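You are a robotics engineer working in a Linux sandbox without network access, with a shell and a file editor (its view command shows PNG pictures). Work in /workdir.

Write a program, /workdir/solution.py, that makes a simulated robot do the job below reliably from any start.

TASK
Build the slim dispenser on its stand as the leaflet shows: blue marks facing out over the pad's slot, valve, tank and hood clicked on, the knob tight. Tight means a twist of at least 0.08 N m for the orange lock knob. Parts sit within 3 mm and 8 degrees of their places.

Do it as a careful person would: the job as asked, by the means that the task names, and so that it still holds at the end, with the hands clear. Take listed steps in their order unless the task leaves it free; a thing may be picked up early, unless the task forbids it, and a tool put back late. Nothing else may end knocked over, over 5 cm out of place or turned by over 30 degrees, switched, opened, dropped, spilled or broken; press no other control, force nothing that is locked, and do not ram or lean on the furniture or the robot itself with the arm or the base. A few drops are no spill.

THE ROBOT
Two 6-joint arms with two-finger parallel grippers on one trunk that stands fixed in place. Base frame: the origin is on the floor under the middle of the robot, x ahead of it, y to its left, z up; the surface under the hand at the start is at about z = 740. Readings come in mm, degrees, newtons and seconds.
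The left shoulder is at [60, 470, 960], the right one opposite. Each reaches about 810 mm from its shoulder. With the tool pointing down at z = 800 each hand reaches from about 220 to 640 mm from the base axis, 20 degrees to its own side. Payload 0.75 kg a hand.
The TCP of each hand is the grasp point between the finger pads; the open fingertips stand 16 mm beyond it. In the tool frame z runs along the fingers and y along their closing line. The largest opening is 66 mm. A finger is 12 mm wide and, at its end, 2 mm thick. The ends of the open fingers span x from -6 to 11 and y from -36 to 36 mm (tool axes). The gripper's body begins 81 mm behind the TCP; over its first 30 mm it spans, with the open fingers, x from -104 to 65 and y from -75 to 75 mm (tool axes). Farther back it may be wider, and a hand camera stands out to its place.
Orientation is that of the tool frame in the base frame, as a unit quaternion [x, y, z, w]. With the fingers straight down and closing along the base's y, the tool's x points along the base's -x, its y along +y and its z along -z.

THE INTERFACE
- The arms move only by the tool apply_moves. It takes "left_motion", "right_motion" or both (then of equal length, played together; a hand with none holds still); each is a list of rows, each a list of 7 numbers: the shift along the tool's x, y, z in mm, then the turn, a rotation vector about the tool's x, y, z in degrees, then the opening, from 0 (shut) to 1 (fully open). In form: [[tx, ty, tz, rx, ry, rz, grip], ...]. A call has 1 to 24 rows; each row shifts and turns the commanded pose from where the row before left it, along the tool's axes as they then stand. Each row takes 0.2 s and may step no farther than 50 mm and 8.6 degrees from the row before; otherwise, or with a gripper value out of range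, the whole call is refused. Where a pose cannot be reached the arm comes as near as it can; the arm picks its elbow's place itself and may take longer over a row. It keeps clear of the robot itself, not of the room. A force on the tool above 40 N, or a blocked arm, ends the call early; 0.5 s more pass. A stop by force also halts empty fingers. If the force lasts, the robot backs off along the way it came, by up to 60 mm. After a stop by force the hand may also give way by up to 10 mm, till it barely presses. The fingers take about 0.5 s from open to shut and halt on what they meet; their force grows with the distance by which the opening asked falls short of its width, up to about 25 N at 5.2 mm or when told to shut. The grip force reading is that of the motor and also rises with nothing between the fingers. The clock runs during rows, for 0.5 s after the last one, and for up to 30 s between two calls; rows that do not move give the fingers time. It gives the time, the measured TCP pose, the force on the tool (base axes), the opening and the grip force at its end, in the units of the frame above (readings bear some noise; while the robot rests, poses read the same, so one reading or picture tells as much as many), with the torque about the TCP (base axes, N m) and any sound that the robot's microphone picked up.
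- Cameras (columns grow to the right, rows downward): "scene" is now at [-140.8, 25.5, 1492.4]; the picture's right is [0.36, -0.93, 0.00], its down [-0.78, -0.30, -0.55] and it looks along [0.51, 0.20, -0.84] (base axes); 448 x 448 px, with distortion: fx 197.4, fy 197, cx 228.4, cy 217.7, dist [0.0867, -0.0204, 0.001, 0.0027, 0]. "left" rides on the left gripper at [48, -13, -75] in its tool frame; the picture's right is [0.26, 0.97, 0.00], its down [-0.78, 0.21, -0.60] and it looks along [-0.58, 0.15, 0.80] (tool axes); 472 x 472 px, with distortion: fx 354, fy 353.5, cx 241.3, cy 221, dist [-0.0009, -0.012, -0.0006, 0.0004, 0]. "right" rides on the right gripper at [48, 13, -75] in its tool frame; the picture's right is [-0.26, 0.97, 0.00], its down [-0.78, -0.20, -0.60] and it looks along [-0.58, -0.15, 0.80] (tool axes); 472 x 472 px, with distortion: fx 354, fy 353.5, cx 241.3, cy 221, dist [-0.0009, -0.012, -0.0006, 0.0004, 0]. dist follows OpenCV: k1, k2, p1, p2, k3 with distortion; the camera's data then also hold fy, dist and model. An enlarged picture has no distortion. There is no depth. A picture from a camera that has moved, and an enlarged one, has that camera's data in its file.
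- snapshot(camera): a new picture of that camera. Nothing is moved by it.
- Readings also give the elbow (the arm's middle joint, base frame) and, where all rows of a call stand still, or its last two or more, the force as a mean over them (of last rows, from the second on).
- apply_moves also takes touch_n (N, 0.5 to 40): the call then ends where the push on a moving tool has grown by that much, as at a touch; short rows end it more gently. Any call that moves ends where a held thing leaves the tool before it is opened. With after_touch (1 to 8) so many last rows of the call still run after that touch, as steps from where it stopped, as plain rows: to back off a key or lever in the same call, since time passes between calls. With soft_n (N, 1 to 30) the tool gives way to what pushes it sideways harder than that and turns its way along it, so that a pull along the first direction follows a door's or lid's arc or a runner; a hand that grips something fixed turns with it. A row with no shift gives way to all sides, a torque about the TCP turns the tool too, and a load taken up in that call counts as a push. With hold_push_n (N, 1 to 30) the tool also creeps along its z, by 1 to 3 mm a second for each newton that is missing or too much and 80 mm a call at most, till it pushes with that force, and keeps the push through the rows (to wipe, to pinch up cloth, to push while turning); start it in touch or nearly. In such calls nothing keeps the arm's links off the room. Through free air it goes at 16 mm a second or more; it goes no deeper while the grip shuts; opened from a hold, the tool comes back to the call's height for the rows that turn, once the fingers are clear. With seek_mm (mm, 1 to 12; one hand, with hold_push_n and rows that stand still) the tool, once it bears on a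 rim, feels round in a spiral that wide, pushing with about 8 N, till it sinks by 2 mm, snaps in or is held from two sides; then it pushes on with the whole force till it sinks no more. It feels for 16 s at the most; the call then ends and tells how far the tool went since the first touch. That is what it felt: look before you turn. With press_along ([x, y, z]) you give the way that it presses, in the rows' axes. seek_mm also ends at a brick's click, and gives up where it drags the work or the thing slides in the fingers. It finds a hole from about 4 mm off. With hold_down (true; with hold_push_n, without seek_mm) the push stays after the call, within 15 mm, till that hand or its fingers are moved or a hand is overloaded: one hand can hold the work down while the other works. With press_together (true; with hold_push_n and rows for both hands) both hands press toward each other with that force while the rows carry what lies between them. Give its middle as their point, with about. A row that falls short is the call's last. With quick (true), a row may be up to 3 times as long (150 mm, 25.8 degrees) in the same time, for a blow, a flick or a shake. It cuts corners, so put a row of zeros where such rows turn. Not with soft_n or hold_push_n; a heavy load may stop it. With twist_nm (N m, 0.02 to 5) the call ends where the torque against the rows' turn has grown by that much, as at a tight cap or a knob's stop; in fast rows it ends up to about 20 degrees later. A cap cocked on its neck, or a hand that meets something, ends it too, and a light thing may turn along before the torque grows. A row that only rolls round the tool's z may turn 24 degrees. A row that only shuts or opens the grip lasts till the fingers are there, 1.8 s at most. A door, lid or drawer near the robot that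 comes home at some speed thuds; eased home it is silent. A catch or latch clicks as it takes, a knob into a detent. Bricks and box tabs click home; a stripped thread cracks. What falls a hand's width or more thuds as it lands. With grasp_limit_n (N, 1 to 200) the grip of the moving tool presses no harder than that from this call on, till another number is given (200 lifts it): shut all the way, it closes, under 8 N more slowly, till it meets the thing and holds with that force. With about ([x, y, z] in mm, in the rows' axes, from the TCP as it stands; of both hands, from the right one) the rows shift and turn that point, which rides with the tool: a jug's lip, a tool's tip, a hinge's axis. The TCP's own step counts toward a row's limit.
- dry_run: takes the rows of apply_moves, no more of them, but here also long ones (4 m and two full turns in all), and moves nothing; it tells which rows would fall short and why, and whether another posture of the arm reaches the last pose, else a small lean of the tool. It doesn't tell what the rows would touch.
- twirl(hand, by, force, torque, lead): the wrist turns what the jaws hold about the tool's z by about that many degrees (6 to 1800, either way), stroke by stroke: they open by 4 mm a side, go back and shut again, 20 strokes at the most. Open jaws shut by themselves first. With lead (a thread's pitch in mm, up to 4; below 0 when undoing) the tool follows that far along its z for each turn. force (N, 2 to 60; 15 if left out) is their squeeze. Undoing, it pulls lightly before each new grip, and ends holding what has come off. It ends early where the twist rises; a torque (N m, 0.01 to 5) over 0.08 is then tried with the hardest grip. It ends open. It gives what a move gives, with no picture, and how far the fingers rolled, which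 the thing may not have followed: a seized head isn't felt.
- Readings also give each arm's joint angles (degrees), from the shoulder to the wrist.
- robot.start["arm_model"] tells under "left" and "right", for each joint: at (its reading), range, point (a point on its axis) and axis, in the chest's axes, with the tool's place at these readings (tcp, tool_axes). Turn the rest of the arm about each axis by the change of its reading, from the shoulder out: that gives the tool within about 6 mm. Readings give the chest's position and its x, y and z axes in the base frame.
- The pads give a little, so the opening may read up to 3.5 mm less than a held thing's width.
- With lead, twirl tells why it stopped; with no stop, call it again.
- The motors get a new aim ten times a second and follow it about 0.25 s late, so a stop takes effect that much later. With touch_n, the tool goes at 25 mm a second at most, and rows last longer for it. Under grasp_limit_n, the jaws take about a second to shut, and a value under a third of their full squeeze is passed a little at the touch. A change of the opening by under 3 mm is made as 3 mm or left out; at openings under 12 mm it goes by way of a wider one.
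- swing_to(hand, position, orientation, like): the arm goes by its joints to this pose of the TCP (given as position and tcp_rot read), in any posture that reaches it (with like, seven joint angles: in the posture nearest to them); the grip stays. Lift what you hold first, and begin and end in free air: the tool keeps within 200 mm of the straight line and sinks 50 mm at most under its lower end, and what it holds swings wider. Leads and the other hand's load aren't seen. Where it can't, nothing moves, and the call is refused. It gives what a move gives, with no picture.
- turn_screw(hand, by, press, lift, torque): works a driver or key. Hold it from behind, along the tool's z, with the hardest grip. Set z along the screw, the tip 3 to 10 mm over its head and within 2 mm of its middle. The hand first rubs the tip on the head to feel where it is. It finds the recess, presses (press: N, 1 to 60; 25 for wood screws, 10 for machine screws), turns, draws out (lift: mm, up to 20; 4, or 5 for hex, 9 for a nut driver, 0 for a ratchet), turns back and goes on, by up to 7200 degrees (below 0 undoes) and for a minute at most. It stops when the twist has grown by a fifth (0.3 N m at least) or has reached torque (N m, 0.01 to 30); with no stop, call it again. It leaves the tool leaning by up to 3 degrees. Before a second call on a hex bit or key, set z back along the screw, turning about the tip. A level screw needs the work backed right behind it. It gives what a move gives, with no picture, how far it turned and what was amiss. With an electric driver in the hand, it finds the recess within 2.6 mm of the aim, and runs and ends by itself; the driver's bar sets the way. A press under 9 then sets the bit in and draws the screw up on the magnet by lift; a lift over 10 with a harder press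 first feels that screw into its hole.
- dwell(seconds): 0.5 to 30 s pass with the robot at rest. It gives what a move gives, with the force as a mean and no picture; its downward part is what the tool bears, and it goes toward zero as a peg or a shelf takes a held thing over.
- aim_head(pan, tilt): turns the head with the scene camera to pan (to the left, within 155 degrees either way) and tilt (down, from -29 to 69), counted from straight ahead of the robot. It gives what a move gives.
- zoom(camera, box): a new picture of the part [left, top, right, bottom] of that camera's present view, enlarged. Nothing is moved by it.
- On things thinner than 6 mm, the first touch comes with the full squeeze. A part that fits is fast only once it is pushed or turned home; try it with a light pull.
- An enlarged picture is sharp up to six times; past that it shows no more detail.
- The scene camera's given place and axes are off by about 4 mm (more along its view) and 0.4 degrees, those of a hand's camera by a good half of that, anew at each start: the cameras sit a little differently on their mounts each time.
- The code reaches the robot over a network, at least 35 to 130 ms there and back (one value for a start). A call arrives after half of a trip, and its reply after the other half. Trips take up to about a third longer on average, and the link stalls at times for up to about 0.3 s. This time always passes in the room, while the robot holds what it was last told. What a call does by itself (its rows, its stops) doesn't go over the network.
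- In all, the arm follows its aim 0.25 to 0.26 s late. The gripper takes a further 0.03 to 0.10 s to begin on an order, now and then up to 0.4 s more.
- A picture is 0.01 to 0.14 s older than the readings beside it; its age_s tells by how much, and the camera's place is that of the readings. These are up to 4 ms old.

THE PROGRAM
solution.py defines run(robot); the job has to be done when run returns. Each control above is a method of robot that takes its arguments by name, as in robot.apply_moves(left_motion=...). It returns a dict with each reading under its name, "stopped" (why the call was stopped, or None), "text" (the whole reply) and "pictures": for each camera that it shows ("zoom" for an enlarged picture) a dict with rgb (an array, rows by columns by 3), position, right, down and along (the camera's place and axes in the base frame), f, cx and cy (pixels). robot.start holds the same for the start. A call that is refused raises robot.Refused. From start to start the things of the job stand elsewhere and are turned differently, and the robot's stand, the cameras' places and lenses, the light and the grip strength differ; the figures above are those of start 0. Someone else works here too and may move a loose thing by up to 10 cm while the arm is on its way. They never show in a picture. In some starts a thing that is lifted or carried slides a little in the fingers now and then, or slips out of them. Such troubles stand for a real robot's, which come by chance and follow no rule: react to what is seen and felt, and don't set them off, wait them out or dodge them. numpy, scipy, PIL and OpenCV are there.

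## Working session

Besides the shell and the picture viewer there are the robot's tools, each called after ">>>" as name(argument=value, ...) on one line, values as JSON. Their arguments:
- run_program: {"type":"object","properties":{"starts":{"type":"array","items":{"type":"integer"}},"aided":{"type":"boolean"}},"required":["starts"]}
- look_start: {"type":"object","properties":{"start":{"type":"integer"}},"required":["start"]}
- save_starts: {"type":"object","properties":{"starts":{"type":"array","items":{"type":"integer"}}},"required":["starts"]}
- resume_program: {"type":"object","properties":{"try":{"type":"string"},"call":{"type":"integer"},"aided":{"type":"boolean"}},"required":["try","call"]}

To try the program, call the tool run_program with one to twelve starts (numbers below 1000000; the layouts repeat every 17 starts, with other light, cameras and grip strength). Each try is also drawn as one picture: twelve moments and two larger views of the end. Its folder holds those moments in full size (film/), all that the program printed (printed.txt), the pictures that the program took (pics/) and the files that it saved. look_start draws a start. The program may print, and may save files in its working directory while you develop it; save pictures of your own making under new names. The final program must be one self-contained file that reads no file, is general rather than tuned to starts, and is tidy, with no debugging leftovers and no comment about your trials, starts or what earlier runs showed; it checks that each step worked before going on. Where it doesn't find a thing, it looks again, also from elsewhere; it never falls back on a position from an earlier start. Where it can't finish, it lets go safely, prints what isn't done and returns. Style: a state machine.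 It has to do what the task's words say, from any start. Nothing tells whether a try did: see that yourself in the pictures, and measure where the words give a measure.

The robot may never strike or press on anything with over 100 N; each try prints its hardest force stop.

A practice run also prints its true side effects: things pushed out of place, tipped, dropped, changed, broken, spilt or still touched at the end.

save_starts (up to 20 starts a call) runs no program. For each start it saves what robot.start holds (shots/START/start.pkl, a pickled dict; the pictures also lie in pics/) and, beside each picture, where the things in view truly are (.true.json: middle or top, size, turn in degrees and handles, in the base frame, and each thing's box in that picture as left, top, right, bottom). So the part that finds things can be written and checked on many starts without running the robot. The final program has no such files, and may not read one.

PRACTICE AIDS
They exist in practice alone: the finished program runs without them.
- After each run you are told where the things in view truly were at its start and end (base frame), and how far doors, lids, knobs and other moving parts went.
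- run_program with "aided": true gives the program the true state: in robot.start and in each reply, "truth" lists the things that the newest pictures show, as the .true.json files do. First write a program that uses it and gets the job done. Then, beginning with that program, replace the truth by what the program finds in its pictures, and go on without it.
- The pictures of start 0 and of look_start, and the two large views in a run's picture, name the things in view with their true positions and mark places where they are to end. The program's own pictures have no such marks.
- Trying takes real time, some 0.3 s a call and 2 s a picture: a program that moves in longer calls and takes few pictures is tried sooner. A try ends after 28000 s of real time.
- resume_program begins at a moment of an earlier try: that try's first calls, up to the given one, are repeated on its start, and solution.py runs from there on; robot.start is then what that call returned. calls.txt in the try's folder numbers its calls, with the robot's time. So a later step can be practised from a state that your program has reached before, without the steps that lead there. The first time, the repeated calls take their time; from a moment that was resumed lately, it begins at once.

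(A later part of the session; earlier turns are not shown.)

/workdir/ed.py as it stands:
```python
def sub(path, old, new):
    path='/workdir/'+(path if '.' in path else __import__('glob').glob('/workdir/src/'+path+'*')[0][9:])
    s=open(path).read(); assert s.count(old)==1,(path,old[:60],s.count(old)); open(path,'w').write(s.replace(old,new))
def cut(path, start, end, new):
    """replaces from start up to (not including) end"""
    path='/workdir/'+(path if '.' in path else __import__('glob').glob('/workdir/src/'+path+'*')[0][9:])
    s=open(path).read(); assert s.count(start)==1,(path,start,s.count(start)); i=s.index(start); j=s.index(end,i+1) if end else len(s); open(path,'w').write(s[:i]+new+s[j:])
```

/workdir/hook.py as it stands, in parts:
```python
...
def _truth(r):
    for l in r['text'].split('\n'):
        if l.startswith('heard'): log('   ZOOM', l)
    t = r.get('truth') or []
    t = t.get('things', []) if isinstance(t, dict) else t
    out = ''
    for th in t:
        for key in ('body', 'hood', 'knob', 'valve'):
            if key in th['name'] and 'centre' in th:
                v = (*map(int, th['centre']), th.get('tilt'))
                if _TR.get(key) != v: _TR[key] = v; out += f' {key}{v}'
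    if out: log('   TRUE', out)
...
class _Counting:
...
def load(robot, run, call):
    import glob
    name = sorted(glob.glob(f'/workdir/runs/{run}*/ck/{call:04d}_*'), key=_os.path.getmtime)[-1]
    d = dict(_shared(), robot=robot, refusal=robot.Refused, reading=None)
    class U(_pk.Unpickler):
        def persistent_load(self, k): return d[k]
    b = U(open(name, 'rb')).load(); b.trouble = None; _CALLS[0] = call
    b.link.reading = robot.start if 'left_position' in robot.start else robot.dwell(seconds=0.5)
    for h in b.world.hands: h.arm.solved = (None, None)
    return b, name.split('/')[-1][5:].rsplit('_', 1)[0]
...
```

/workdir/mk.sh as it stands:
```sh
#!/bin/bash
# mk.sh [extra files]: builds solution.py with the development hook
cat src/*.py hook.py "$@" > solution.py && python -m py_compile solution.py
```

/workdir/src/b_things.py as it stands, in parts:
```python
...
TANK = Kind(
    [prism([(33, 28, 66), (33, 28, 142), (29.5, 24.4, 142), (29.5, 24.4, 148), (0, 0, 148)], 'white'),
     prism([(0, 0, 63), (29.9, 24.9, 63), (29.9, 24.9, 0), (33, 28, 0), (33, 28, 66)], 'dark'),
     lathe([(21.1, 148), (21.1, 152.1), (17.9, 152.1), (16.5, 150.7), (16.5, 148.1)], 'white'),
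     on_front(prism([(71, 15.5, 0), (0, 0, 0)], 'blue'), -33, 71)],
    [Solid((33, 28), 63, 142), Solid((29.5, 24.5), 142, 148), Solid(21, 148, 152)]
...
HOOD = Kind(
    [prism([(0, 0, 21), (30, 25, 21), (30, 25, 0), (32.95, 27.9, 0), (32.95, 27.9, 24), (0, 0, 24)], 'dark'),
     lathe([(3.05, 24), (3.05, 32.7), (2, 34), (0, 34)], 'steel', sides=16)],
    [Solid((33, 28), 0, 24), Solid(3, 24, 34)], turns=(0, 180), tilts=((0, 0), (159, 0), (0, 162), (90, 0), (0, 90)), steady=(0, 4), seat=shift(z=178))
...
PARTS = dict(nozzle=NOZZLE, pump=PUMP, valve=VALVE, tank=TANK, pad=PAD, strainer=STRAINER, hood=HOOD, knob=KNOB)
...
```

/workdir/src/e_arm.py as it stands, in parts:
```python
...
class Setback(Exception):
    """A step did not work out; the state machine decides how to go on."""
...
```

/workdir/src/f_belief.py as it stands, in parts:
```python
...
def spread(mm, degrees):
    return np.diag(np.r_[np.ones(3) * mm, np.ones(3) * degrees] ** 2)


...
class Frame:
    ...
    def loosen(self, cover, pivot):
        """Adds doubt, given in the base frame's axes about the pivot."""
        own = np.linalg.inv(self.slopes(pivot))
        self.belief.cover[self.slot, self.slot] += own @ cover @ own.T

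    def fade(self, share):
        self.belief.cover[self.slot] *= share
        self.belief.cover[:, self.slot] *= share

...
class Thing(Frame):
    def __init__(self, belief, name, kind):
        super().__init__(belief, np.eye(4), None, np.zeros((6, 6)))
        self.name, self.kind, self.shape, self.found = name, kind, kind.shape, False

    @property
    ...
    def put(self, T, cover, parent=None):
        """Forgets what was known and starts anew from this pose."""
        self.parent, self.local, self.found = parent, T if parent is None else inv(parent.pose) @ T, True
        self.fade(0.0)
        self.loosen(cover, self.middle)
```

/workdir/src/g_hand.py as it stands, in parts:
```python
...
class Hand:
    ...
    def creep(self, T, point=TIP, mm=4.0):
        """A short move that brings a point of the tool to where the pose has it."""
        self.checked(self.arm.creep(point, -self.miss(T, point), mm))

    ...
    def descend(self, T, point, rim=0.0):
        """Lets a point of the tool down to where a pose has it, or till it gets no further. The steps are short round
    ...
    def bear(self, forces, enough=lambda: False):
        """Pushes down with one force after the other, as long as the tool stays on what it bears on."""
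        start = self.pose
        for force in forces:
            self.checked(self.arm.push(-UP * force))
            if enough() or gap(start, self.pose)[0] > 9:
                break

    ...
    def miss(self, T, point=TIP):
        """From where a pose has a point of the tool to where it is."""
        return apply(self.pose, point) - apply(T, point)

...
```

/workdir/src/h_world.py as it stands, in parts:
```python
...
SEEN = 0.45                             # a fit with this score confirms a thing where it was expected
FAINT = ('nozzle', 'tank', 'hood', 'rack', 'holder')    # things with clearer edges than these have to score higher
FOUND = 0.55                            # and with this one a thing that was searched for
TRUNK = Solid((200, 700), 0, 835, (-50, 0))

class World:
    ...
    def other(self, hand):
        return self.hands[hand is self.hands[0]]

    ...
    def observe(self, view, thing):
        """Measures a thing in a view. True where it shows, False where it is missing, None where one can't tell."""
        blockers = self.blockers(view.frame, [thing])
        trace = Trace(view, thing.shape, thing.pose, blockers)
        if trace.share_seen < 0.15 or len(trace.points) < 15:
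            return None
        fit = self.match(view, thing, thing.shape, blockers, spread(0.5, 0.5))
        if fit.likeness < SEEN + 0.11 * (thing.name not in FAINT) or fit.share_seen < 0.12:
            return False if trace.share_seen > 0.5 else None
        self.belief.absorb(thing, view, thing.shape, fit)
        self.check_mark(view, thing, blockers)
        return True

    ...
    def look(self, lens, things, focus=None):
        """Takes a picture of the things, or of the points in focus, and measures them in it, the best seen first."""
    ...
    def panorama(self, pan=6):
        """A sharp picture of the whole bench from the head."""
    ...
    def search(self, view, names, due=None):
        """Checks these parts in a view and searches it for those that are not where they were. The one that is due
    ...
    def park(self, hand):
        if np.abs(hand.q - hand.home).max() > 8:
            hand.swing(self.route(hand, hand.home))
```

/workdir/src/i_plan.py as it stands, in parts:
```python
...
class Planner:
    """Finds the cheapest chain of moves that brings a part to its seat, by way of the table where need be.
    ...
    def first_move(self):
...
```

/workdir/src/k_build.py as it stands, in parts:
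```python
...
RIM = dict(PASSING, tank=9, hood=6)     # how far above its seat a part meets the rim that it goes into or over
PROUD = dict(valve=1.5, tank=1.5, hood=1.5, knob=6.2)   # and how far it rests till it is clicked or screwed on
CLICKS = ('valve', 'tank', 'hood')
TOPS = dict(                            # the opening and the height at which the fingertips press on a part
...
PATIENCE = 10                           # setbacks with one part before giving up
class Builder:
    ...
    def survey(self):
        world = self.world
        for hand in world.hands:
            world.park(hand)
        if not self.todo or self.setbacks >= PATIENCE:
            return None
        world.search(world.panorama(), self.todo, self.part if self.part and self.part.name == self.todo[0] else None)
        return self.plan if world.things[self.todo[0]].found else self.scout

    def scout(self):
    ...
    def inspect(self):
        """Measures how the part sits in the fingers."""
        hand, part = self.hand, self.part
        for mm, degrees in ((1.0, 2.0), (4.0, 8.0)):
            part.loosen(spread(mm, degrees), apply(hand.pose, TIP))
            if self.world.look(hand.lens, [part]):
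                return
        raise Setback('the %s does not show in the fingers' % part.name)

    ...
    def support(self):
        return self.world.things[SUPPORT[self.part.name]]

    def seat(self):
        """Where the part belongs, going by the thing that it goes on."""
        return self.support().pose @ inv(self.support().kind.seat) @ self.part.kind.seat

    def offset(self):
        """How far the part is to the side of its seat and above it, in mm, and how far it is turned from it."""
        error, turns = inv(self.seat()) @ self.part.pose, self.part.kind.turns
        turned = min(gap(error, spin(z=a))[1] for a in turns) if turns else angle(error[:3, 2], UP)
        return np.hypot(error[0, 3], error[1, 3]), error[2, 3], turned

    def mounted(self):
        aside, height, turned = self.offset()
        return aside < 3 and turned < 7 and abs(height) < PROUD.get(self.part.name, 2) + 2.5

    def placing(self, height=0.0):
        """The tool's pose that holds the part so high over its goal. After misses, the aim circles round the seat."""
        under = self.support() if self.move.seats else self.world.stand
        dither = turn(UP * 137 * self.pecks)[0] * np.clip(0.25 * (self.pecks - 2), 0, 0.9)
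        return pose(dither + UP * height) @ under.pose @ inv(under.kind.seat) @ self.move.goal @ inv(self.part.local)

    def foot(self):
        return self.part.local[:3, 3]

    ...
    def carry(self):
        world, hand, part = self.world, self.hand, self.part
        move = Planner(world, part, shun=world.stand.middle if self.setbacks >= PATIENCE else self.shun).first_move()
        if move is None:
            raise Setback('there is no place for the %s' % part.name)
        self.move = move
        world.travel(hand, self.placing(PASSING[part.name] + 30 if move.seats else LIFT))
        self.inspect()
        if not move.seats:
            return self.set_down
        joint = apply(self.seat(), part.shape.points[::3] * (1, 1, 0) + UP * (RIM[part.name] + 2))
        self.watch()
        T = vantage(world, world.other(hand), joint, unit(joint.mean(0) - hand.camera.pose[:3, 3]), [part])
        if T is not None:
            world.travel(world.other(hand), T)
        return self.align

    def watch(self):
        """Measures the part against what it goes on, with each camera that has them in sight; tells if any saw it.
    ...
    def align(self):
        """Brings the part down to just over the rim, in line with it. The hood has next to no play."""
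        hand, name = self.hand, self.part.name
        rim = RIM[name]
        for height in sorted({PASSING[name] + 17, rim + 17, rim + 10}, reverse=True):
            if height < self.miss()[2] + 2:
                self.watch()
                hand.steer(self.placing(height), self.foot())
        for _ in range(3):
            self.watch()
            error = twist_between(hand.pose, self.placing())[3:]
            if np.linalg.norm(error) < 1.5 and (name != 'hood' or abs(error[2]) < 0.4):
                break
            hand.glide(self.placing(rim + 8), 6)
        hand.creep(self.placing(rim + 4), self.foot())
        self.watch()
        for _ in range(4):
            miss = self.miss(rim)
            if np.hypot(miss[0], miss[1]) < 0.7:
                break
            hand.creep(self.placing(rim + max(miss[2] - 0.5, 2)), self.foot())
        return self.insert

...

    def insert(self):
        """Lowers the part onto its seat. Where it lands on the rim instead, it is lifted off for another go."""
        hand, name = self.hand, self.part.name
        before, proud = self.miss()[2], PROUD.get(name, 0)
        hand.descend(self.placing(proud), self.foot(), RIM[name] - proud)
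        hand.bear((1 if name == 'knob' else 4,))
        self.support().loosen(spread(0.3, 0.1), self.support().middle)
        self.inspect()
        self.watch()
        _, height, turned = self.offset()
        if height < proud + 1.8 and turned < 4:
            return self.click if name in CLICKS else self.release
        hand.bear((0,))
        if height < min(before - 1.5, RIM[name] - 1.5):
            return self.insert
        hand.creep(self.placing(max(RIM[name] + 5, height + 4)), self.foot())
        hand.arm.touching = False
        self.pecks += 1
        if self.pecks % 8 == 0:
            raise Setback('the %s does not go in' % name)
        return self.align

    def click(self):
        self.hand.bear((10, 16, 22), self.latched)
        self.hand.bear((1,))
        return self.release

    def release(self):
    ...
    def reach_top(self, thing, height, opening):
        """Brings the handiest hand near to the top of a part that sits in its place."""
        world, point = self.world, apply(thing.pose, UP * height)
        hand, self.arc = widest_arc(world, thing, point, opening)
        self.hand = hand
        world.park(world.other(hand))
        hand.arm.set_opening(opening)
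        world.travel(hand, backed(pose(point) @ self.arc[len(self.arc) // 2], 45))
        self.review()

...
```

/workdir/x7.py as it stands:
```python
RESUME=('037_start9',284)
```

```bash
cd /workdir && cat src/c_vision.py
```

```text
# --------------------------------------------------------------------------- pictures

PAINTS = dict(                          # ranges of hue, saturation and value
    blue=((203, 236), (0.36, 2), (0.15, 2)), brown=((10, 29), (0.3, 0.72), (0.05, 0.52)),
    dark=((-99, 999), (-1, 0.48), (-1, 0.5)), grey=((-99, 999), (-1, 0.24), (0.26, 0.82)),
    steel=((-99, 999), (-1, 0.23), (0.2, 2)), white=((-99, 999), (-1, 0.25), (0.45, 2)),
    orange=((10, 31), (0.64, 2), (0.33, 2)), red=((-12, 10), (0.55, 2), (0.15, 2)),
    yellow=((32, 60), (0.65, 2), (0.15, 2)), wood=((28, 47), (0.22, 0.66), (0.3, 2)))
SHRINK = 3                              # coarse searches run on a picture this many times smaller


def agreement(hsv, paint, slack=0.0):
    """How well colours agree with a paint, from 0 to 1. Slack allows for deep shade and coloured light."""
    low, high = np.array(PAINTS[paint], np.float32).T
    inside = np.minimum(hsv - low + np.float32([8, 0.15, 0.3]) * slack, high - hsv + np.float32([8, 0.15, 0]) * slack)
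    return np.clip(inside / np.float32([4, 0.08, 0.08]) + 0.5, 0, 1).min(-1)


class Fixed:
    def __init__(self, T):
        self.pose = T


class View:
    """One picture without distortion; `frame.pose` tells where its camera is."""

    def __init__(self, picture, frame=None):
        self.rgb = np.ascontiguousarray(picture['rgb'])
        self.f, self.centre = float(picture['f']), np.array([picture['cx'], picture['cy']], float)
        self.size = np.array(self.rgb.shape[1::-1])
        self.frame = frame or Fixed(camera_of(picture))
        self.soft = cv2.GaussianBlur(self.rgb.astype(np.float32), (0, 0), 0.8)
        self.hsv = cv2.cvtColor(self.soft / 255, cv2.COLOR_RGB2HSV)
        self.hsv[..., 0] = wrap(self.hsv[..., 0] - 120) + 120
        self.maps = {}

    @property
    def camera(self):
        return self.frame.pose

    @property
    def eye(self):
        return self.camera[:3, 3]

    def project(self, points):
        local = apply(inv(self.camera), points)
        depth = np.maximum(local[..., 2], 1.0)
        return self.centre + self.f * local[..., :2] / depth[..., None], depth

    def ray(self, uv):
        return self.camera[:3, :3] @ unit(np.r_[(np.asarray(uv) - self.centre) / self.f, 1])

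    def at_height(self, uv, z):
        ray = self.ray(uv)
        return self.eye + ray * (z - self.eye[2]) / min(ray[2], -0.01)

    def within(self, uv, margin=3):
        return ((uv > margin) & (uv < self.size - 1 - margin)).all(-1)

    def paint(self, name):
        if name not in self.maps:
            self.maps[name] = agreement(self.hsv, name)
        return self.maps[name]

    def colours(self, uv):
        u, v = uv.round().astype(int).T
        return self.hsv[v, u]

    def coarse(self, name):
        """A shrunken map with a blank border, of a paint or of the edges across one of eight directions."""
        if ('coarse', name) not in self.maps:
            found = self.edge_maps() if name not in PAINTS else {name: shrunk(self.paint(name))}
            self.maps.update({('coarse', key): np.pad(m, 200) for key, m in found.items()})
        return self.maps['coarse', name]

    def edge_maps(self):
        small = shrunk(np.sqrt(self.soft + 4) * 16)
        gx, gy = cv2.Sobel(small, cv2.CV_32F, 1, 0) / 8, cv2.Sobel(small, cv2.CV_32F, 0, 1) / 8
        best = (gx ** 2 + gy ** 2).argmax(2)[..., None]
        gx, gy = np.take_along_axis(gx, best, 2)[..., 0], np.take_along_axis(gy, best, 2)[..., 0]
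        power, way = gx ** 2 + gy ** 2, np.arctan2(gy, gx)
        power = power / (power + 4.0 ** 2)
        return {k: cv2.GaussianBlur(power * (np.cos(way - k * np.pi / 8) ** 6 - 0.22), (0, 0), 0.8) for k in range(8)}


def blocked(eye, points, blockers):
    """Which points lie behind any of the blockers, given as pairs of shape and pose."""
    hidden = np.zeros(len(points), bool)
    for shape, T in blockers:
        source, local = apply(inv(T), eye), apply(inv(T), points)
        rays = local - source
        share = np.clip(rays @ (shape.middle - source) / (rays ** 2).sum(1), 0, 1)
        near = ~hidden & (np.linalg.norm(source + share[:, None] * rays - shape.middle, axis=1) < shape.radius)
        if near.any():
            hidden[near] = shape.hides(source, local[near])
    return hidden


def shrunk(image):
    rows, columns = np.array(image.shape[:2]) // SHRINK
    return cv2.resize(image[:rows * SHRINK, :columns * SHRINK], (columns, rows), interpolation=cv2.INTER_AREA)


def camera_of(picture):
    u, _, vt = np.linalg.svd(np.c_[picture['right'], picture['down'], picture['along']])
    return pose(picture['position'], u @ vt)


def joined(tiles):
    """One picture out of several enlarged parts of the same view."""
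    f = np.mean([t['f'] for t in tiles])
    corners = np.array([[(0 - t['cx'], 0 - t['cy']), np.array(t['rgb'].shape[1::-1]) - (t['cx'], t['cy'])] for t in tiles])
    corners = corners * f / np.array([t['f'] for t in tiles])[:, None, None]
    low, high = corners[:, 0].min(0), corners[:, 1].max(0)
    rgb = np.zeros((*(high - low).astype(int)[::-1], 3), np.uint8)
    for tile, corner in zip(tiles, corners[:, 0]):
        cv2.warpAffine(tile['rgb'], np.c_[np.eye(2) * f / tile['f'], corner - low], rgb.shape[1::-1], rgb,
                       cv2.INTER_LINEAR, cv2.BORDER_TRANSPARENT)
    return dict(tiles[0], rgb=rgb, f=f, cx=-low[0], cy=-low[1])


# --------------------------------------------------------------------------- fitting shapes to pictures

class Trace:
    """The visible edges of a shape in one view, with the picture's edges found near them."""

    def __init__(self, view, shape, T, blockers=(), spacing=5.0, margin=3):
        eye = apply(inv(T), view.eye)
        depth = np.linalg.norm(eye - shape.middle)
        self.edges, self.shares = shape.edge_samples(eye, max(spacing * depth / view.f, shape.radius / 45))
        points, ways = shape.on_edges(self.edges, self.shares)
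        own = ~shape.hides(eye, points)
        keep = own & view.within(view.project(apply(T, points))[0], margin)
        keep[keep] = ~blocked(view.eye, apply(T, points[keep]), blockers)
        self.share_seen = keep.sum() / max(own.sum(), 1)
        self.view, self.points, self.ways = view, points[keep], ways[keep]
        self.edges, self.shares = self.edges[keep], self.shares[keep]
        self.place(T)

    def place(self, T):
        self.uv = self.view.project(apply(T, self.points))[0]
        along = self.view.project(apply(T, self.points + 0.1 * self.ways))[0] - self.uv
        self.along = along / np.maximum(np.linalg.norm(along, axis=1), 1e-9)[:, None]
        self.across = self.along[:, ::-1] * (1, -1)

    def search(self, reach, keep=4):
        """Finds the strongest steps in colour across each edge, up to `reach` pixels from it."""
        steps = np.arange(-reach - 2, reach + 3, dtype=float)
        grid = self.uv[:, None] + steps[None, :, None] * self.across[:, None]
        profile = sum(cv2.remap(self.view.soft, (grid + t * self.along[:, None]).astype(np.float32), None,
                                cv2.INTER_LINEAR, borderMode=cv2.BORDER_REPLICATE) for t in (-3, -1.5, 0, 1.5, 3)) / 5
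        slope = np.linalg.norm(profile[:, 2:] - profile[:, :-2], axis=2) / 2
        left, mid, right = slope[:, :-2], slope[:, 1:-1], slope[:, 2:]
        peaks = np.where((mid >= left) & (mid > right), mid, 0) * 8 / np.sqrt(profile[:, 2:-2].mean(2) + 4)
        best = np.argsort(-peaks, axis=1)[:, :keep]
        fine = (left - right) / np.minimum(2 * (left - 2 * mid + right), -1e-6)
        self.offsets = steps[2:-2][best] + np.clip(np.take_along_axis(fine, best, 1), -0.5, 0.5)
        height = np.take_along_axis(peaks, best, 1)
        self.strength = height ** 2 / (height ** 2 + 3.0 ** 2) * np.sqrt(height / np.maximum(height[:, :1], 1e-6))

    def errors(self, points, scale):
        """Signed distances in pixels from the projected points to the likeliest found edges, and their weights."""
        moved_by = np.einsum('ij,ij->i', self.view.project(points)[0] - self.uv, self.across)
        errors = self.offsets - moved_by[:, None]
        weights = self.strength / (1 + (errors / scale) ** 2) ** 2
        best = weights.argmax(1)[:, None]
        return np.take_along_axis(errors, best, 1)[:, 0], np.take_along_axis(weights, best, 1)[:, 0]

    def slopes(self, points, pivot):
        """Change of those distances per mm of shift and per degree of turn about the pivot."""
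        camera = self.view.camera
        local = apply(inv(camera), points)
        g = np.c_[self.across, -np.einsum('ij,ij->i', self.across, local[:, :2]) / local[:, 2]]
        g = (g * self.view.f / local[:, 2:]) @ camera[:3, :3].T
        return np.c_[g, np.radians(np.cross(points - pivot, g))]


def painted(view, shape, T, blockers, count=80):
    """Pixels that should show the shape's faces, with their paints."""
    points, paints = shape.face_samples(apply(inv(T), view.eye), count)
    points = apply(T, points)
    keep = ~blocked(view.eye, points, blockers)
    return view.project(points[keep])[0], paints[keep]


def change(shape, A, B):
    """Shift of the shape's middle and turn about it, from pose A to pose B."""
    return np.r_[apply(B, shape.middle) - apply(A, shape.middle), turn_of(B @ inv(A))]


def changed(shape, T, step):
    return pose(step[:3]) @ turned_about(T, apply(T, shape.middle), turn(step[3:]))


class Fit:
    """A shape's pose fitted to the edges in a view, starting at T. `cover` is the covariance of its change from
    the prior pose. `weight` and `pull` hold what the picture alone says, as a quadratic about the result."""

    def __init__(self, view, shape, T, cover, prior=None, blockers=(), reaches=(10, 6, 4, 2)):
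        prior = T if prior is None else prior
        stiffness = np.linalg.inv(cover + np.eye(6) * 1e-6)
        self.pose, self.score, self.likeness, self.share_seen = T, 0.0, 0.0, 0.0
        self.edges = self.paint = 0.0
        per_mm = view.f / view.project(apply(T, shape.middle))[1]
        for i, reach in enumerate(reaches):
            if i % 2 == 0:
                trace = Trace(view, shape, T, blockers)
            if len(trace.points) < 12:
                return
            trace.place(T)
            trace.search(reach)
            for scale in (0.8, 0.6, 0.4, 0.4):
                points = apply(T, trace.points)
                errors, weights = trace.errors(points, max(reach * scale, 0.25 * per_mm, 1.0))
                J = trace.slopes(points, apply(T, shape.middle))
                weights = weights / ((0.6 * reach) ** 2 + (0.3 * per_mm) ** 2)
                self.weight, pull = J.T @ (J * weights[:, None]), J.T @ (errors * weights)
                step = np.linalg.solve(stiffness + self.weight, pull - stiffness @ change(shape, prior, T))
                T, self.pull = changed(shape, T, step), pull - self.weight @ step
        self.pose, self.share_seen = T, trace.share_seen
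        self.edges = float(trace.errors(apply(T, trace.points), max(2.0, 0.45 * per_mm))[1].mean())
        spots, paints = painted(view, shape, T, blockers)
        inside = view.within(spots, 0)
        colours, paints = view.colours(spots[inside]), paints[inside]
        strict, self.paint = (sum(agreement(colours[paints == paint], paint, slack).sum() for paint in set(paints))
                              / max(len(paints), 1) for slack in (0.0, 1.0))
        self.score = self.edges * min(1.0, strict + 0.2)
        self.likeness = self.edges * min(1.0, self.paint + 0.4)


def slide(view, shape, T, reach_mm, blockers=(), count=3):
    """Slides the shape's edges and paints over the picture. Returns the best scores, each with the ray on which
    the shape's middle then lies."""
    uv, depth = view.project(apply(T, shape.middle))
    reach = int(min(reach_mm * view.f / depth / SHRINK, 60)) + 1
    trace = Trace(view, shape, T, blockers, 6.0, -reach * SHRINK // 2)
    spots, paints = painted(view, shape, T, blockers, 50)
    if len(trace.points) < 10 or not len(spots):
        return []
    ways = np.round(np.arctan2(trace.across[:, 1], trace.across[:, 0]) / np.pi * 8).astype(int) % 8
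    score = np.zeros((2 * reach + 1,) * 2, np.float32)
    for places, names, weight in ((trace.uv, ways, 1.0), (spots, paints, 0.5)):
        corners = np.round(np.clip(places + 0.5, -300, view.size + 300) / SHRINK - 0.5).astype(int) + 200 - reach
        for (u, v), name in zip(corners, names):
            score += view.coarse(name)[v:v + 2 * reach + 1, u:u + 2 * reach + 1] * (weight / len(names))
    found = []
    for _ in range(count):
        v, u = np.unravel_index(score.argmax(), score.shape)
        found.append((float(score[v, u]) * trace.share_seen ** 0.3, view.ray(uv + (np.array([u, v]) - reach) * SHRINK)))
        score[max(v - 3, 0):v + 4, max(u - 3, 0):u + 4] = -1
    return found


def blobs(view, paint, size, height, allowed, blockers, count):
    """Places at that height where a patch of the paint, about that many mm across, stands out."""
    depth = np.linalg.norm(view.at_height(view.size / 2, height) - view.eye)
    sigma = 0.3 * size * view.f / depth / SHRINK
    small = view.paint(paint).copy()
    for shape, T in blockers:
        for quad in view.project(apply(T, shape.quads))[0]:
            cv2.fillConvexPoly(small, quad.round().astype(np.int32), 0)
    small = shrunk(small)
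    strength = cv2.GaussianBlur(small, (0, 0), sigma) - 0.6 * cv2.GaussianBlur(small, (0, 0), 2.5 * sigma)
    rows, columns = np.nonzero((strength > 0.06) & (strength == cv2.dilate(strength, np.ones((2 * int(sigma) + 3,) * 2))))
    order = np.argsort(-strength[rows, columns])
    places = [view.at_height((np.array([columns[i], rows[i]]) + 0.5) * SHRINK, height) for i in order]
    return [place for place in places if allowed(place)][:count]


def table_outline(view):
    """The outline of the bench's top in the base frame's x and y."""
    wood = cv2.morphologyEx(shrunk(view.paint('wood')), cv2.MORPH_OPEN, np.ones((5, 5))) > 0.7
    _, labels, sizes, _ = cv2.connectedComponentsWithStats(wood.astype(np.uint8))
    large = 1 + np.nonzero(sizes[1:, cv2.CC_STAT_AREA] > 0.03 * wood.sum())[0]
    corners = cv2.convexHull(np.argwhere(np.isin(labels, large))[:, ::-1].astype(np.int32))[:, 0]
    return np.float32([view.at_height((uv + 0.5) * SHRINK, TABLE)[:2] for uv in corners])


def lying_cover(mm=15.0, degrees=8.0):
    return np.diag([mm, mm, 0.3, 0.1, 0.1, degrees]) ** 2


def best_placed(view, shape, starts, reach_mm, blockers, reaches=(7, 5, 3, 2)):
    """The best fit of a shape that keeps its height and tilt, out of several rough poses."""
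    trials = []
    for T in starts:
        middle = apply(T, shape.middle)
        trials += [(score, pose(view.eye + ray * (middle[2] - view.eye[2]) / ray[2] - middle) @ T)
                   for score, ray in slide(view, shape, T, reach_mm, blockers, 2)]
    trials.sort(key=lambda trial: -trial[0])
    fits = [Fit(view, shape, T, lying_cover(), blockers=blockers, reaches=reaches) for _, T in trials[:6]]
    return max(fits, key=merit, default=None)


def merit(fit):
    return fit.score * min(1.0, 0.4 + fit.share_seen)


def hunt(view, kind, rests, allowed, blockers):
    """Fits for a thing that lies somewhere on the table in one of the given ways, the best first."""
    shape, fits = kind.shape, []
    main = shape.paints == kind.main
    heart = np.average(shape.middles[main], axis=0, weights=shape.areas[main])
    size = np.median(np.ptp(shape.quads[main].reshape(-1, 3), axis=0))
    for rest in rests:
        span = 360 if abs(rest[2, 2]) < 0.99 else 360 // len(kind.turns) if kind.turns else 1
        turned = [spin(z=yaw) @ rest for yaw in range(0, span, 12)]
        for place in blobs(view, kind.main, size, TABLE + apply(rest, heart)[2], allowed, blockers, 6):
            fits.append(best_placed(view, shape, [pose(place - apply(T, heart)) @ T for T in turned], 10 + size / 2, blockers))
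    return sorted((fit for fit in fits if fit and allowed(apply(fit.pose, shape.middle))), key=merit, reverse=True)
```

```bash
cd /workdir && cat > e1.py <<'EOF'
from ed import *
sub('h', """FAINT = ('nozzle', 'tank', 'hood', 'rack', 'holder')    # things with clearer edges than these have to score higher
FOUND = 0.55                            # and with this one a thing that was searched for
""", """FOUND = 0.55                            # and with this one a thing that was searched for, or one that is easily mistaken
MISTAKABLE = ('stand', 'pad')
""")
sub('h', "if fit.likeness < SEEN + 0.11 * (thing.name not in FAINT) or", "if fit.likeness < (FOUND if thing.name in MISTAKABLE else SEEN) or")
sub('k', """PROUD = dict(""", """INSIDE = dict(                          # and from where on it is caught there, so that pulling it back could undo the stack
    nozzle=15, pump=4.5, valve=4.5, tank=4.5, pad=8, strainer=20, hood=3.3, knob=8)
PROUD = dict(""")
sub('k', """        return aside < 3 and turned < 7 and abs(height) < PROUD.get(self.part.name, 2) + 2.5
""", """        return aside < 3.5 and turned < 9 and -4 < height < INSIDE[self.part.name] + 0.7
""")
sub('k', """            if self.world.look(hand.lens, [part]):
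                return
""", """            if self.world.look(hand.lens, [part]) is not False:
                return
""")
cut('k', "    def insert(self):", "    def click(self):", '''    def insert(self):
        """Lowers the part onto its seat. Where it lands on the rim instead, it is lifted off for another go."""
        hand, name = self.hand, self.part.name
        before, proud = self.miss()[2], PROUD.get(name, 0)
        for _ in range(3):
            hand.descend(self.placing(proud), self.foot(), RIM[name] - proud)
            if not proud + 2.5 < self.miss()[2] < RIM[name] - 1:
                break
        hand.bear((SETTLING.get(name, 4),))
        self.support().loosen(spread(0.3, 0.1), self.support().middle)
        self.inspect()
        self.watch()
        _, height, turned = self.offset()
        sinking = proud + 2.5 < height < min(before, RIM[name]) - 1.5
        if height < INSIDE[name] and turned < (4 if name == 'hood' else 8) and not sinking:
            return self.click if name in CLICKS else self.release
        hand.bear((0,))
        if sinking:
            return self.insert
        hand.creep(self.placing(max(RIM[name] + 5, height + 4)), self.foot())
        hand.arm.touching = False
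        self.pecks += 1
        if self.pecks % 8 == 0:
            raise Setback('the %s does not go in' % name)
        return self.align

''')
sub('k', """CLICKS = (""", """SETTLING = dict(strainer=0, knob=1)     # N; these go down by themselves, and a push would only rock the stack
CLICKS = (""")
EOF
python e1.py; grep -n "def lying_cover\|def gap\|def blend" -A4 src/a_geom.py | head -30
```

```text
82:def blend(A, B, share):
83-    return pose(A[:3, 3] + share * (B[:3, 3] - A[:3, 3]), A[:3, :3] @ turn(share * turn_of(inv(A) @ B)))
84-
85-
86:def gap(A, B):
87-    """Distance in mm and in degrees between two poses."""
88-    return np.linalg.norm(A[:3, 3] - B[:3, 3]), np.linalg.norm(turn_of(inv(A) @ B))
89-
90-
```

```bash
cd /workdir && cat > e1.py <<'EOF'
from ed import *
sub('f', "self.name, self.kind, self.shape, self.found = name, kind, kind.shape, False", "self.name, self.kind, self.shape, self.found = name, kind, kind.shape, False\n        self.misses = 0                 # the number of views in a row that should have shown it and did not")
sub('f', "        self.fade(0.0)\n        self.loosen(cover, self.middle)", "        self.misses = 0\n        self.fade(0.0)\n        self.loosen(cover, self.middle)")
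sub('h', """            return False if trace.share_seen > 0.5 else None
""", """            thing.misses += trace.share_seen > 0.5
            return False if trace.share_seen > 0.5 else None
        thing.misses = 0
""")
sub('k', """        world.search(world.panorama(), self.todo, self.part if self.part and self.part.name == self.todo[0] else None)
        return self.plan if world.things[self.todo[0]].found else self.scout
""", """        view = world.panorama()
        if self.setbacks and self.part and self.unsupported(0):
            self.take_stock(view)
        world.search(view, self.todo, self.part if self.part and self.part.name == self.todo[0] else None)
        return self.plan if world.things[self.todo[0]].found else self.scout

    def take_stock(self, view):
        \"\"\"Puts the parts that are no longer on their seats back on the list.\"\"\"
        things = self.world.things
        for name in reversed(PARTS):
            if name not in self.todo:
                things[name].found = self.world.observe(view, things[name]) is not False
        self.todo = [name for name in PARTS if name in self.todo or not things[name].found]
""")
sub('k', """    def seat(self):
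""", """    def unsupported(self, misses=2):
        \"\"\"Whether the top of the stack has been missed in more views than that.\"\"\"
        return self.support().kind in (TANK, HOOD) and self.support().name not in self.todo and self.support().misses > misses

    def seat(self):
""")
sub('k', """        move = Planner(world, part, shun=world.stand.middle if self.setbacks >= PATIENCE else self.shun).first_move()
""", """        aside = self.setbacks >= PATIENCE or self.unsupported()
        move = Planner(world, part, shun=world.stand.middle if aside else self.shun).first_move()
""")
sub('k', """        hand.creep(self.placing(rim + 4), self.foot())
        self.watch()
""", """        if self.unsupported():
            raise Setback('the %s is not on its seat' % self.support().name)
        hand.creep(self.placing(rim + 4), self.foot())
        self.watch()
""")
sub('k', """                world.park(world.other(hand))
                return self.lift
""", """                world.park(world.other(hand))
                return self.release if self.move.seats and self.mounted() else self.lift
""")
sub('hook.py', "    b = U(open(name, 'rb')).load(); b.trouble = None;", "    b = U(open(name, 'rb')).load(); b.trouble = None; [t.__dict__.setdefault('misses', 0) for t in b.world.things.values()];")
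EOF
python e1.py; ls runs/038*/ck | grep -v "^r" | head -14; echo "RESUME=('038_start9',365)" > x7.py; ./mk.sh x7.py
```

```text
0284_press_tank.pkl
0300_verify_tank.pkl
0301_survey_pad.pkl
0308_approach_pad.pkl
0308_plan_pad.pkl
0322_carry_pad.pkl
0326_align_pad.pkl
0337_insert_pad.pkl
0354_verify_pad.pkl
0356_survey_strainer.pkl
0365_approach_strainer.pkl
0365_plan_strainer.pkl
0379_carry_strainer.pkl
0383_align_strainer.pkl
```

>>> resume_program(try="038_start9", call=365, aided=true)

```text
start 9: the program ran to its end; ended at 1034 s after 459 calls; force stops 0; side effects: none; picture: runs/039_start9/film.png
truly, at the start (base frame, mm): white nozzle middle [439.0, -43.0, 760.0], turned -172.0 degrees; blue pump middle [375.0, -150.0, 784.0], turned -90.0 degrees; grey push pad middle [485.0, -105.0, 775.0], turned -90.0 degrees; yellow strainer middle [313.0, -133.0, 758.0], turned -160.0 degrees; red valve middle [375.0, -200.0, 776.0], turned -90.0 degrees; dispenser tank body middle [320.0, 21.0, 768.0], turned -67.0 degrees; tank hood middle [427.0, 175.0, 757.0], turned 107.0 degrees; orange lock knob middle [347.0, 181.0, 747.0], turned 20.0 degrees; dispenser leaflet middle [654.0, -47.0, 873.0], turned -88.0 degrees
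truly, at the end (base frame, mm): grey push pad middle [429.0, 40.0, 807.0], turned -90.0 degrees; yellow strainer middle [469.0, 41.0, 919.0], turned -33.0 degrees; dispenser tank body middle [470.0, 40.0, 852.0], turned -91.0 degrees; tank hood middle [470.0, 40.0, 935.0], turned 89.0 degrees; orange lock knob middle [470.0, 40.0, 950.0], turned -120.0 degrees; blue cartridge middle [450.0, 520.0, 772.0], turned -90.0 degrees; chrome push cap middle [490.0, 690.0, 861.0], turned -90.0 degrees
truly, parts that move: light switch rocker turns from -7 (shut) to 7 (open) degrees: 7 at the start, 7 to 7 on the way, 7 at the end
The dispenser is built.
snaps 6 pops 3 unheard 0 twists [0.1, 0.12, 0.15] strokes 16 3
```

```bash
cd /workdir && grep "^[A-Z]\|heard\|TRUE" runs/039*/log.txt | sed 's/ cpu[0-9]*//; s/lag.*heard/heard/' | cut -c1-110 | tail -75
```

```text
   TRUE  hood(470, 40, 950, 0)
   TRUE  hood(470, 39, 946, 0)
INSERT hood [ 0.8 10.4  0.3] 3 1 #523
   TRUE  hood(470, 39, 941, 1)
ALIGN hood left 56.3 35 0.1 seat #533
   TRUE  hood(470, 38, 944, 1)
   TRUE  hood(470, 38, 945, 1)
   TRUE  hood(470, 39, 950, 1)
   TRUE  hood(468, 40, 943, 1)
INSERT hood [0.8 8.  1.3] 3 1 #542
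   TRUE  hood(470, 41, 937, 3)
CLICK hood [0.3 1.8 2.4] 3 1 #552
RELEASE hood [0.3 1.1 2.2] 3 1 #556
VERIFY hood [0.3 1.1 2.2] 3 1 #558
   TRUE  hood(470, 40, 936, 0)
PRESS hood [0.5 1.4 1.2] 3 1 #560
  t612 l4 at[470.2  38.4 964.8] heard: snap
VERIFY hood [0.5 1.3 1.5] 4 1 #577
   TRUE  hood(470, 40, 935, 0)
SURVEY #578
PLAN #585
APPROACH knob left 26.6 35 0.1 seat #585
GRASP #588
LIFT #597
   TRUE  knob(348, 182, 781, 1)
CARRY #599
   TRUE  knob(470, 38, 985, 1)
   TRUE  knob(470, 38, 984, 1)
ALIGN knob left 27.1 36 0.1 seat #604
   TRUE  knob(470, 38, 983, 1)
   TRUE  knob(470, 39, 976, 0)
   TRUE  knob(470, 40, 970, 0)
   TRUE  knob(470, 40, 964, 1)
INSERT knob [ 0.4 13.3  0.6] 4 1 #615
  t659 l1 at[471.5  47.8 975.6] heard: pop
  t660 l1 at[471.7  47.8 975.5] heard: snap
   TRUE  knob(470, 40, 956, 0)
RELEASE knob [0.3 5.5 0.2] 5 2 #625
VERIFY knob [0.3 5.5 0.2] 5 2 #627
WIND #629
RUN_DOWN knob [0.9 6.3 0.5] 5 2 #634
RUN_DOWN knob [0.7 5.9 0.6] 5 2 #642
  t709 l24 at[472.4  43.7 979.3] heard: pop
RUN_DOWN knob [0.8 5.5 0.7] 5 3 #651
   TRUE  body(470, 40, 853, 0) hood(470, 40, 936, 0) knob(470, 40, 957, 0)
RUN_DOWN knob [0.8 5.2 0.9] 5 3 #660
   TRUE  knob(470, 40, 956, 0)
RUN_DOWN knob [0.8 4.7 1. ] 5 3 #669
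RUN_DOWN knob [0.8 4.3 1. ] 5 3 #678
RUN_DOWN knob [0.8 3.9 1.1] 5 3 #687
   TRUE  knob(470, 40, 955, 0)
RUN_DOWN knob [0.8 3.5 1. ] 5 3 #696
RUN_DOWN knob [0.8 3.1 1.1] 5 3 #705
   TRUE  knob(470, 40, 954, 0)
RUN_DOWN knob [0.8 2.8 1.1] 5 3 #712
RUN_DOWN knob [0.8 2.4 1. ] 5 3 #721
RUN_DOWN knob [0.8 2.  1.1] 5 3 #728
   TRUE  knob(470, 40, 953, 0)
RUN_DOWN knob [0.8 1.6 1.1] 5 3 #737
RUN_DOWN knob [0.7 1.2 1. ] 5 3 #746
RUN_DOWN knob [0.7 0.8 1. ] 5 3 #753
   TRUE  knob(470, 40, 952, 0)
RUN_DOWN knob [1.1 0.3 1.1] 5 3 #761
RUN_DOWN knob [0.8 0.2 0.9] 5 3 #770
TIGHTEN [0.8 0.2 0.9] None [] #770
TIGHTEN [1.4 0.4 0.3] 0.04272733869188858 [] #778
TIGHTEN [1.6 0.5 0.3] 0.04272733869188858 [0.1] #786
   TRUE  knob(470, 40, 951, 0)
TIGHTEN [1.6 0.4 0.2] 0.04272733869188858 [0.12] #795
VERIFY knob [1.7 0.5 0.3] 5 3 #805
PRESS knob [1.5 1.  0.7] 5 3 #806
  t1026 l4 at[468.2  40.9 964.3] heard: snap
VERIFY knob [1.5 0.8 1.2] 6 3 #822
   TRUE  body(470, 40, 852, 0) hood(470, 40, 935, 0) knob(470, 40, 950, 0)
SURVEY #823
```

View /workdir/runs/039_start9/film.png

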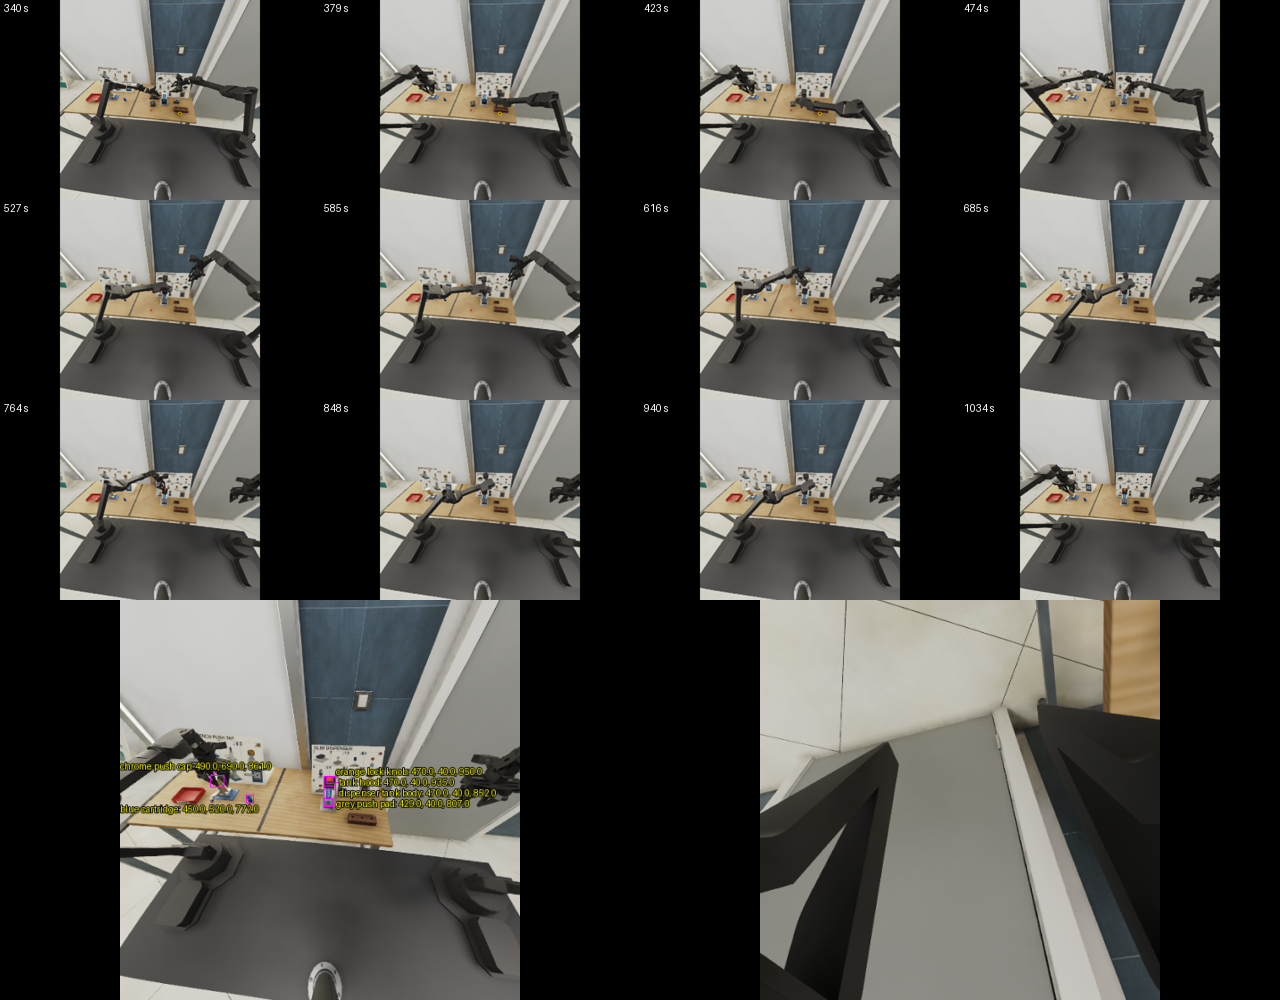

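```bash
cd /workdir && cat > e1.py <<'EOF'
from ed import *
sub('hook.py', "v = (*map(int, th['centre']), th.get('tilt'))", "v = (*map(int, th['centre']), th.get('tilt'), *([int(th['yaw'])] if key == 'knob' else []))")
EOF
python e1.py; ./mk.sh
```

```text
(no output)
```

>>> run_program(starts=[0,1,2,7], aided=true)

```text
start 0: the program ran to its end; ended at 572 s after 491 calls; force stops 0; side effects: sd strainer is still touched; picture: runs/040_start0/film.png
truly, at the start (base frame, mm): white nozzle middle [514.0, 60.0, 760.0], turned 84.0 degrees; blue pump middle [325.0, -100.0, 784.0], turned -90.0 degrees; grey push pad middle [435.0, -55.0, 775.0], turned -90.0 degrees; yellow strainer middle [294.0, 137.0, 758.0], turned -11.0 degrees; red valve middle [325.0, -150.0, 776.0], turned -90.0 degrees; dispenser tank body middle [354.0, 383.0, 768.0], turned -151.0 degrees; tank hood middle [439.0, 263.0, 757.0], turned 47.0 degrees; orange lock knob middle [500.0, 157.0, 747.0], turned 177.0 degrees
truly, at the end (base frame, mm): white nozzle middle [420.0, 89.0, 782.0], turned 33.0 degrees; blue pump middle [420.0, 89.0, 812.0], turned -179.0 degrees; grey push pad middle [378.0, 90.0, 807.0], turned -90.0 degrees; yellow strainer middle [297.0, 139.0, 1103.0], turned -11.0 degrees; dispenser tank body middle [420.0, 90.0, 852.0], turned -90.0 degrees; tank hood middle [439.0, 263.0, 757.0], turned 47.0 degrees; orange lock knob middle [500.0, 157.0, 747.0], turned 177.0 degrees
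truly, parts that move: light switch rocker turns from -7 (shut) to 7 (open) degrees: 7 at the start, 7 to 7 on the way, 7 at the end
Not fitted: strainer, hood, knob; the left arm was stopped: left hand out of reach, approached as far as the arm can: row 1 (row 1: joint 5 at its end (1 is at the shoulder); short by 4.0 mm and 0.0 degrees).
snaps 2 pops 0 unheard 0 twists [] strokes 0 0
SETBACKS | verify:the tank does not go home | carry:a pose lies out of reach | carry:a pose lies out of reach | carry:a pose lies out of reach | carry:a pose lies out of reach | carry:a pose lies out of reach | carry:a pose lies out of reach | carry:a pose lies out of reach | carry:a pose lies out of reach | carry:a pose lies out of reach | lift:the left arm was stopped: left hand out of reach, approached | lift:the left arm was stopped: left hand out of reach, approached | lift:the left arm was stopped: left hand out of reach, approached | lift:the left arm was stopped: left hand out of reach, approached | lift:the left arm was stopped: left hand out of reach, approached

start 1: the program ran to its end; ended at 1048 s after 802 calls; force stops 0; side effects: none; picture: runs/040_start1/film.png
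truly, at the start (base frame, mm): white nozzle middle [345.0, -232.0, 760.0], turned 177.0 degrees; blue pump middle [425.0, -200.0, 784.0], turned -90.0 degrees; grey push pad middle [535.0, -155.0, 775.0], turned -90.0 degrees; yellow strainer middle [549.0, -77.0, 758.0], turned -44.0 degrees; red valve middle [425.0, -250.0, 776.0], turned -90.0 degrees; dispenser tank body middle [422.0, 249.0, 768.0], turned 97.0 degrees; tank hood middle [537.0, 294.0, 757.0], turned 67.0 degrees; orange lock knob middle [393.0, 126.0, 747.0], turned -116.0 degrees; dispenser leaflet middle [695.0, 61.0, 873.0], turned -88.0 degrees
truly, at the end (base frame, mm): grey push pad middle [476.0, -9.0, 808.0], turned -90.0 degrees; dispenser tank body middle [520.0, -10.0, 852.0], turned -91.0 degrees; tank hood middle [520.0, -10.0, 935.0], turned 89.0 degrees; orange lock knob middle [520.0, -10.0, 950.0], turned -57.0 degrees; chrome push cap middle [540.0, 640.0, 861.0], turned -90.0 degrees; blue cartridge middle [500.0, 470.0, 772.0], turned -90.0 degrees
truly, parts that move: light switch rocker turns from -7 (shut) to 7 (open) degrees: 7 at the start, 7 to 7 on the way, 7 at the end
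The dispenser is built.
snaps 6 pops 3 unheard 0 twists [0.1, 0.12, 0.08, 0.15] strokes 24 4

start 2: the program ran to its end; ended at 470 s after 372 calls; force stops 0; side effects: none; picture: runs/040_start2/film.png
truly, at the start (base frame, mm): white nozzle middle [371.0, 28.0, 760.0], turned 140.0 degrees; blue pump middle [375.0, -150.0, 784.0], turned -90.0 degrees; grey push pad middle [485.0, -105.0, 775.0], turned -90.0 degrees; yellow strainer middle [548.0, -35.0, 758.0], turned 92.0 degrees; red valve middle [375.0, -200.0, 776.0], turned -90.0 degrees; dispenser tank body middle [491.0, 191.0, 768.0], turned 64.0 degrees; tank hood middle [577.0, 357.0, 757.0], turned -77.0 degrees; orange lock knob middle [370.0, 107.0, 747.0], turned 50.0 degrees; dispenser leaflet middle [695.0, 39.0, 873.0], turned -90.0 degrees; blue cartridge middle [450.0, 520.0, 772.0], turned -90.0 degrees
truly, at the end (base frame, mm): white nozzle middle [471.0, 40.0, 782.0], turned 115.0 degrees; blue pump middle [471.0, 40.0, 812.0], turned -179.0 degrees; grey push pad middle [485.0, -105.0, 775.0], turned -90.0 degrees; yellow strainer middle [548.0, -35.0, 758.0], turned 92.0 degrees; dispenser tank body middle [330.0, 19.0, 816.0], turned -106.0 degrees; tank hood middle [577.0, 357.0, 757.0], turned -77.0 degrees; orange lock knob middle [370.0, 107.0, 747.0], turned 50.0 degrees; blue cartridge middle [450.0, 520.0, 772.0], turned -90.0 degrees; chrome push cap middle [490.0, 690.0, 861.0], turned -90.0 degrees
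truly, parts that move: light switch rocker turns from -7 (shut) to 7 (open) degrees: 7 at the start, 7 to 7 on the way, 7 at the end
Not fitted: tank, pad, strainer, hood, knob; a pose lies out of reach.
snaps 1 pops 0 unheard 0 twists [] strokes 0 0
SETBACKS | align:a pose lies out of reach | align:a pose lies out of reach | align:a pose lies out of reach | align:a pose lies out of reach | align:a pose lies out of reach | align:a pose lies out of reach | align:a pose lies out of reach | align:a pose lies out of reach | align:a pose lies out of reach | align:a pose lies out of reach

start 7: the program ran to its end; ended at 1070 s after 747 calls; force stops 0; side effects: none; picture: runs/040_start7/film.png
truly, at the start (base frame, mm): white nozzle middle [455.0, -85.0, 760.0], turned 122.0 degrees; blue pump middle [375.0, -50.0, 784.0], turned -90.0 degrees; grey push pad middle [485.0, -5.0, 775.0], turned -90.0 degrees; yellow strainer middle [508.0, 449.0, 758.0], turned -174.0 degrees; red valve middle [375.0, -100.0, 776.0], turned -90.0 degrees; dispenser tank body middle [367.0, 116.0, 768.0], turned -81.0 degrees; tank hood middle [349.0, 324.0, 757.0], turned -92.0 degrees; orange lock knob middle [290.0, 260.0, 747.0], turned -54.0 degrees; dispenser leaflet middle [657.0, 170.0, 873.0], turned -92.0 degrees
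truly, at the end (base frame, mm): grey push pad middle [429.0, 140.0, 807.0], turned -90.0 degrees; dispenser tank body middle [470.0, 140.0, 852.0], turned -91.0 degrees; tank hood middle [470.0, 140.0, 935.0], turned 89.0 degrees; orange lock knob middle [470.0, 140.0, 950.0], turned 12.0 degrees; blue cartridge middle [450.0, 620.0, 772.0], turned -90.0 degrees; chrome push cap middle [490.0, 790.0, 861.0], turned -90.0 degrees
truly, parts that move: light switch rocker turns from -7 (shut) to 7 (open) degrees: 7 at the start, 7 to 7 on the way, 7 at the end
The dispenser is built.
snaps 5 pops 2 unheard 0 twists [0.06, 0.11, 0.07, 0.09, 0.11, 0.13] strokes 18 6
```

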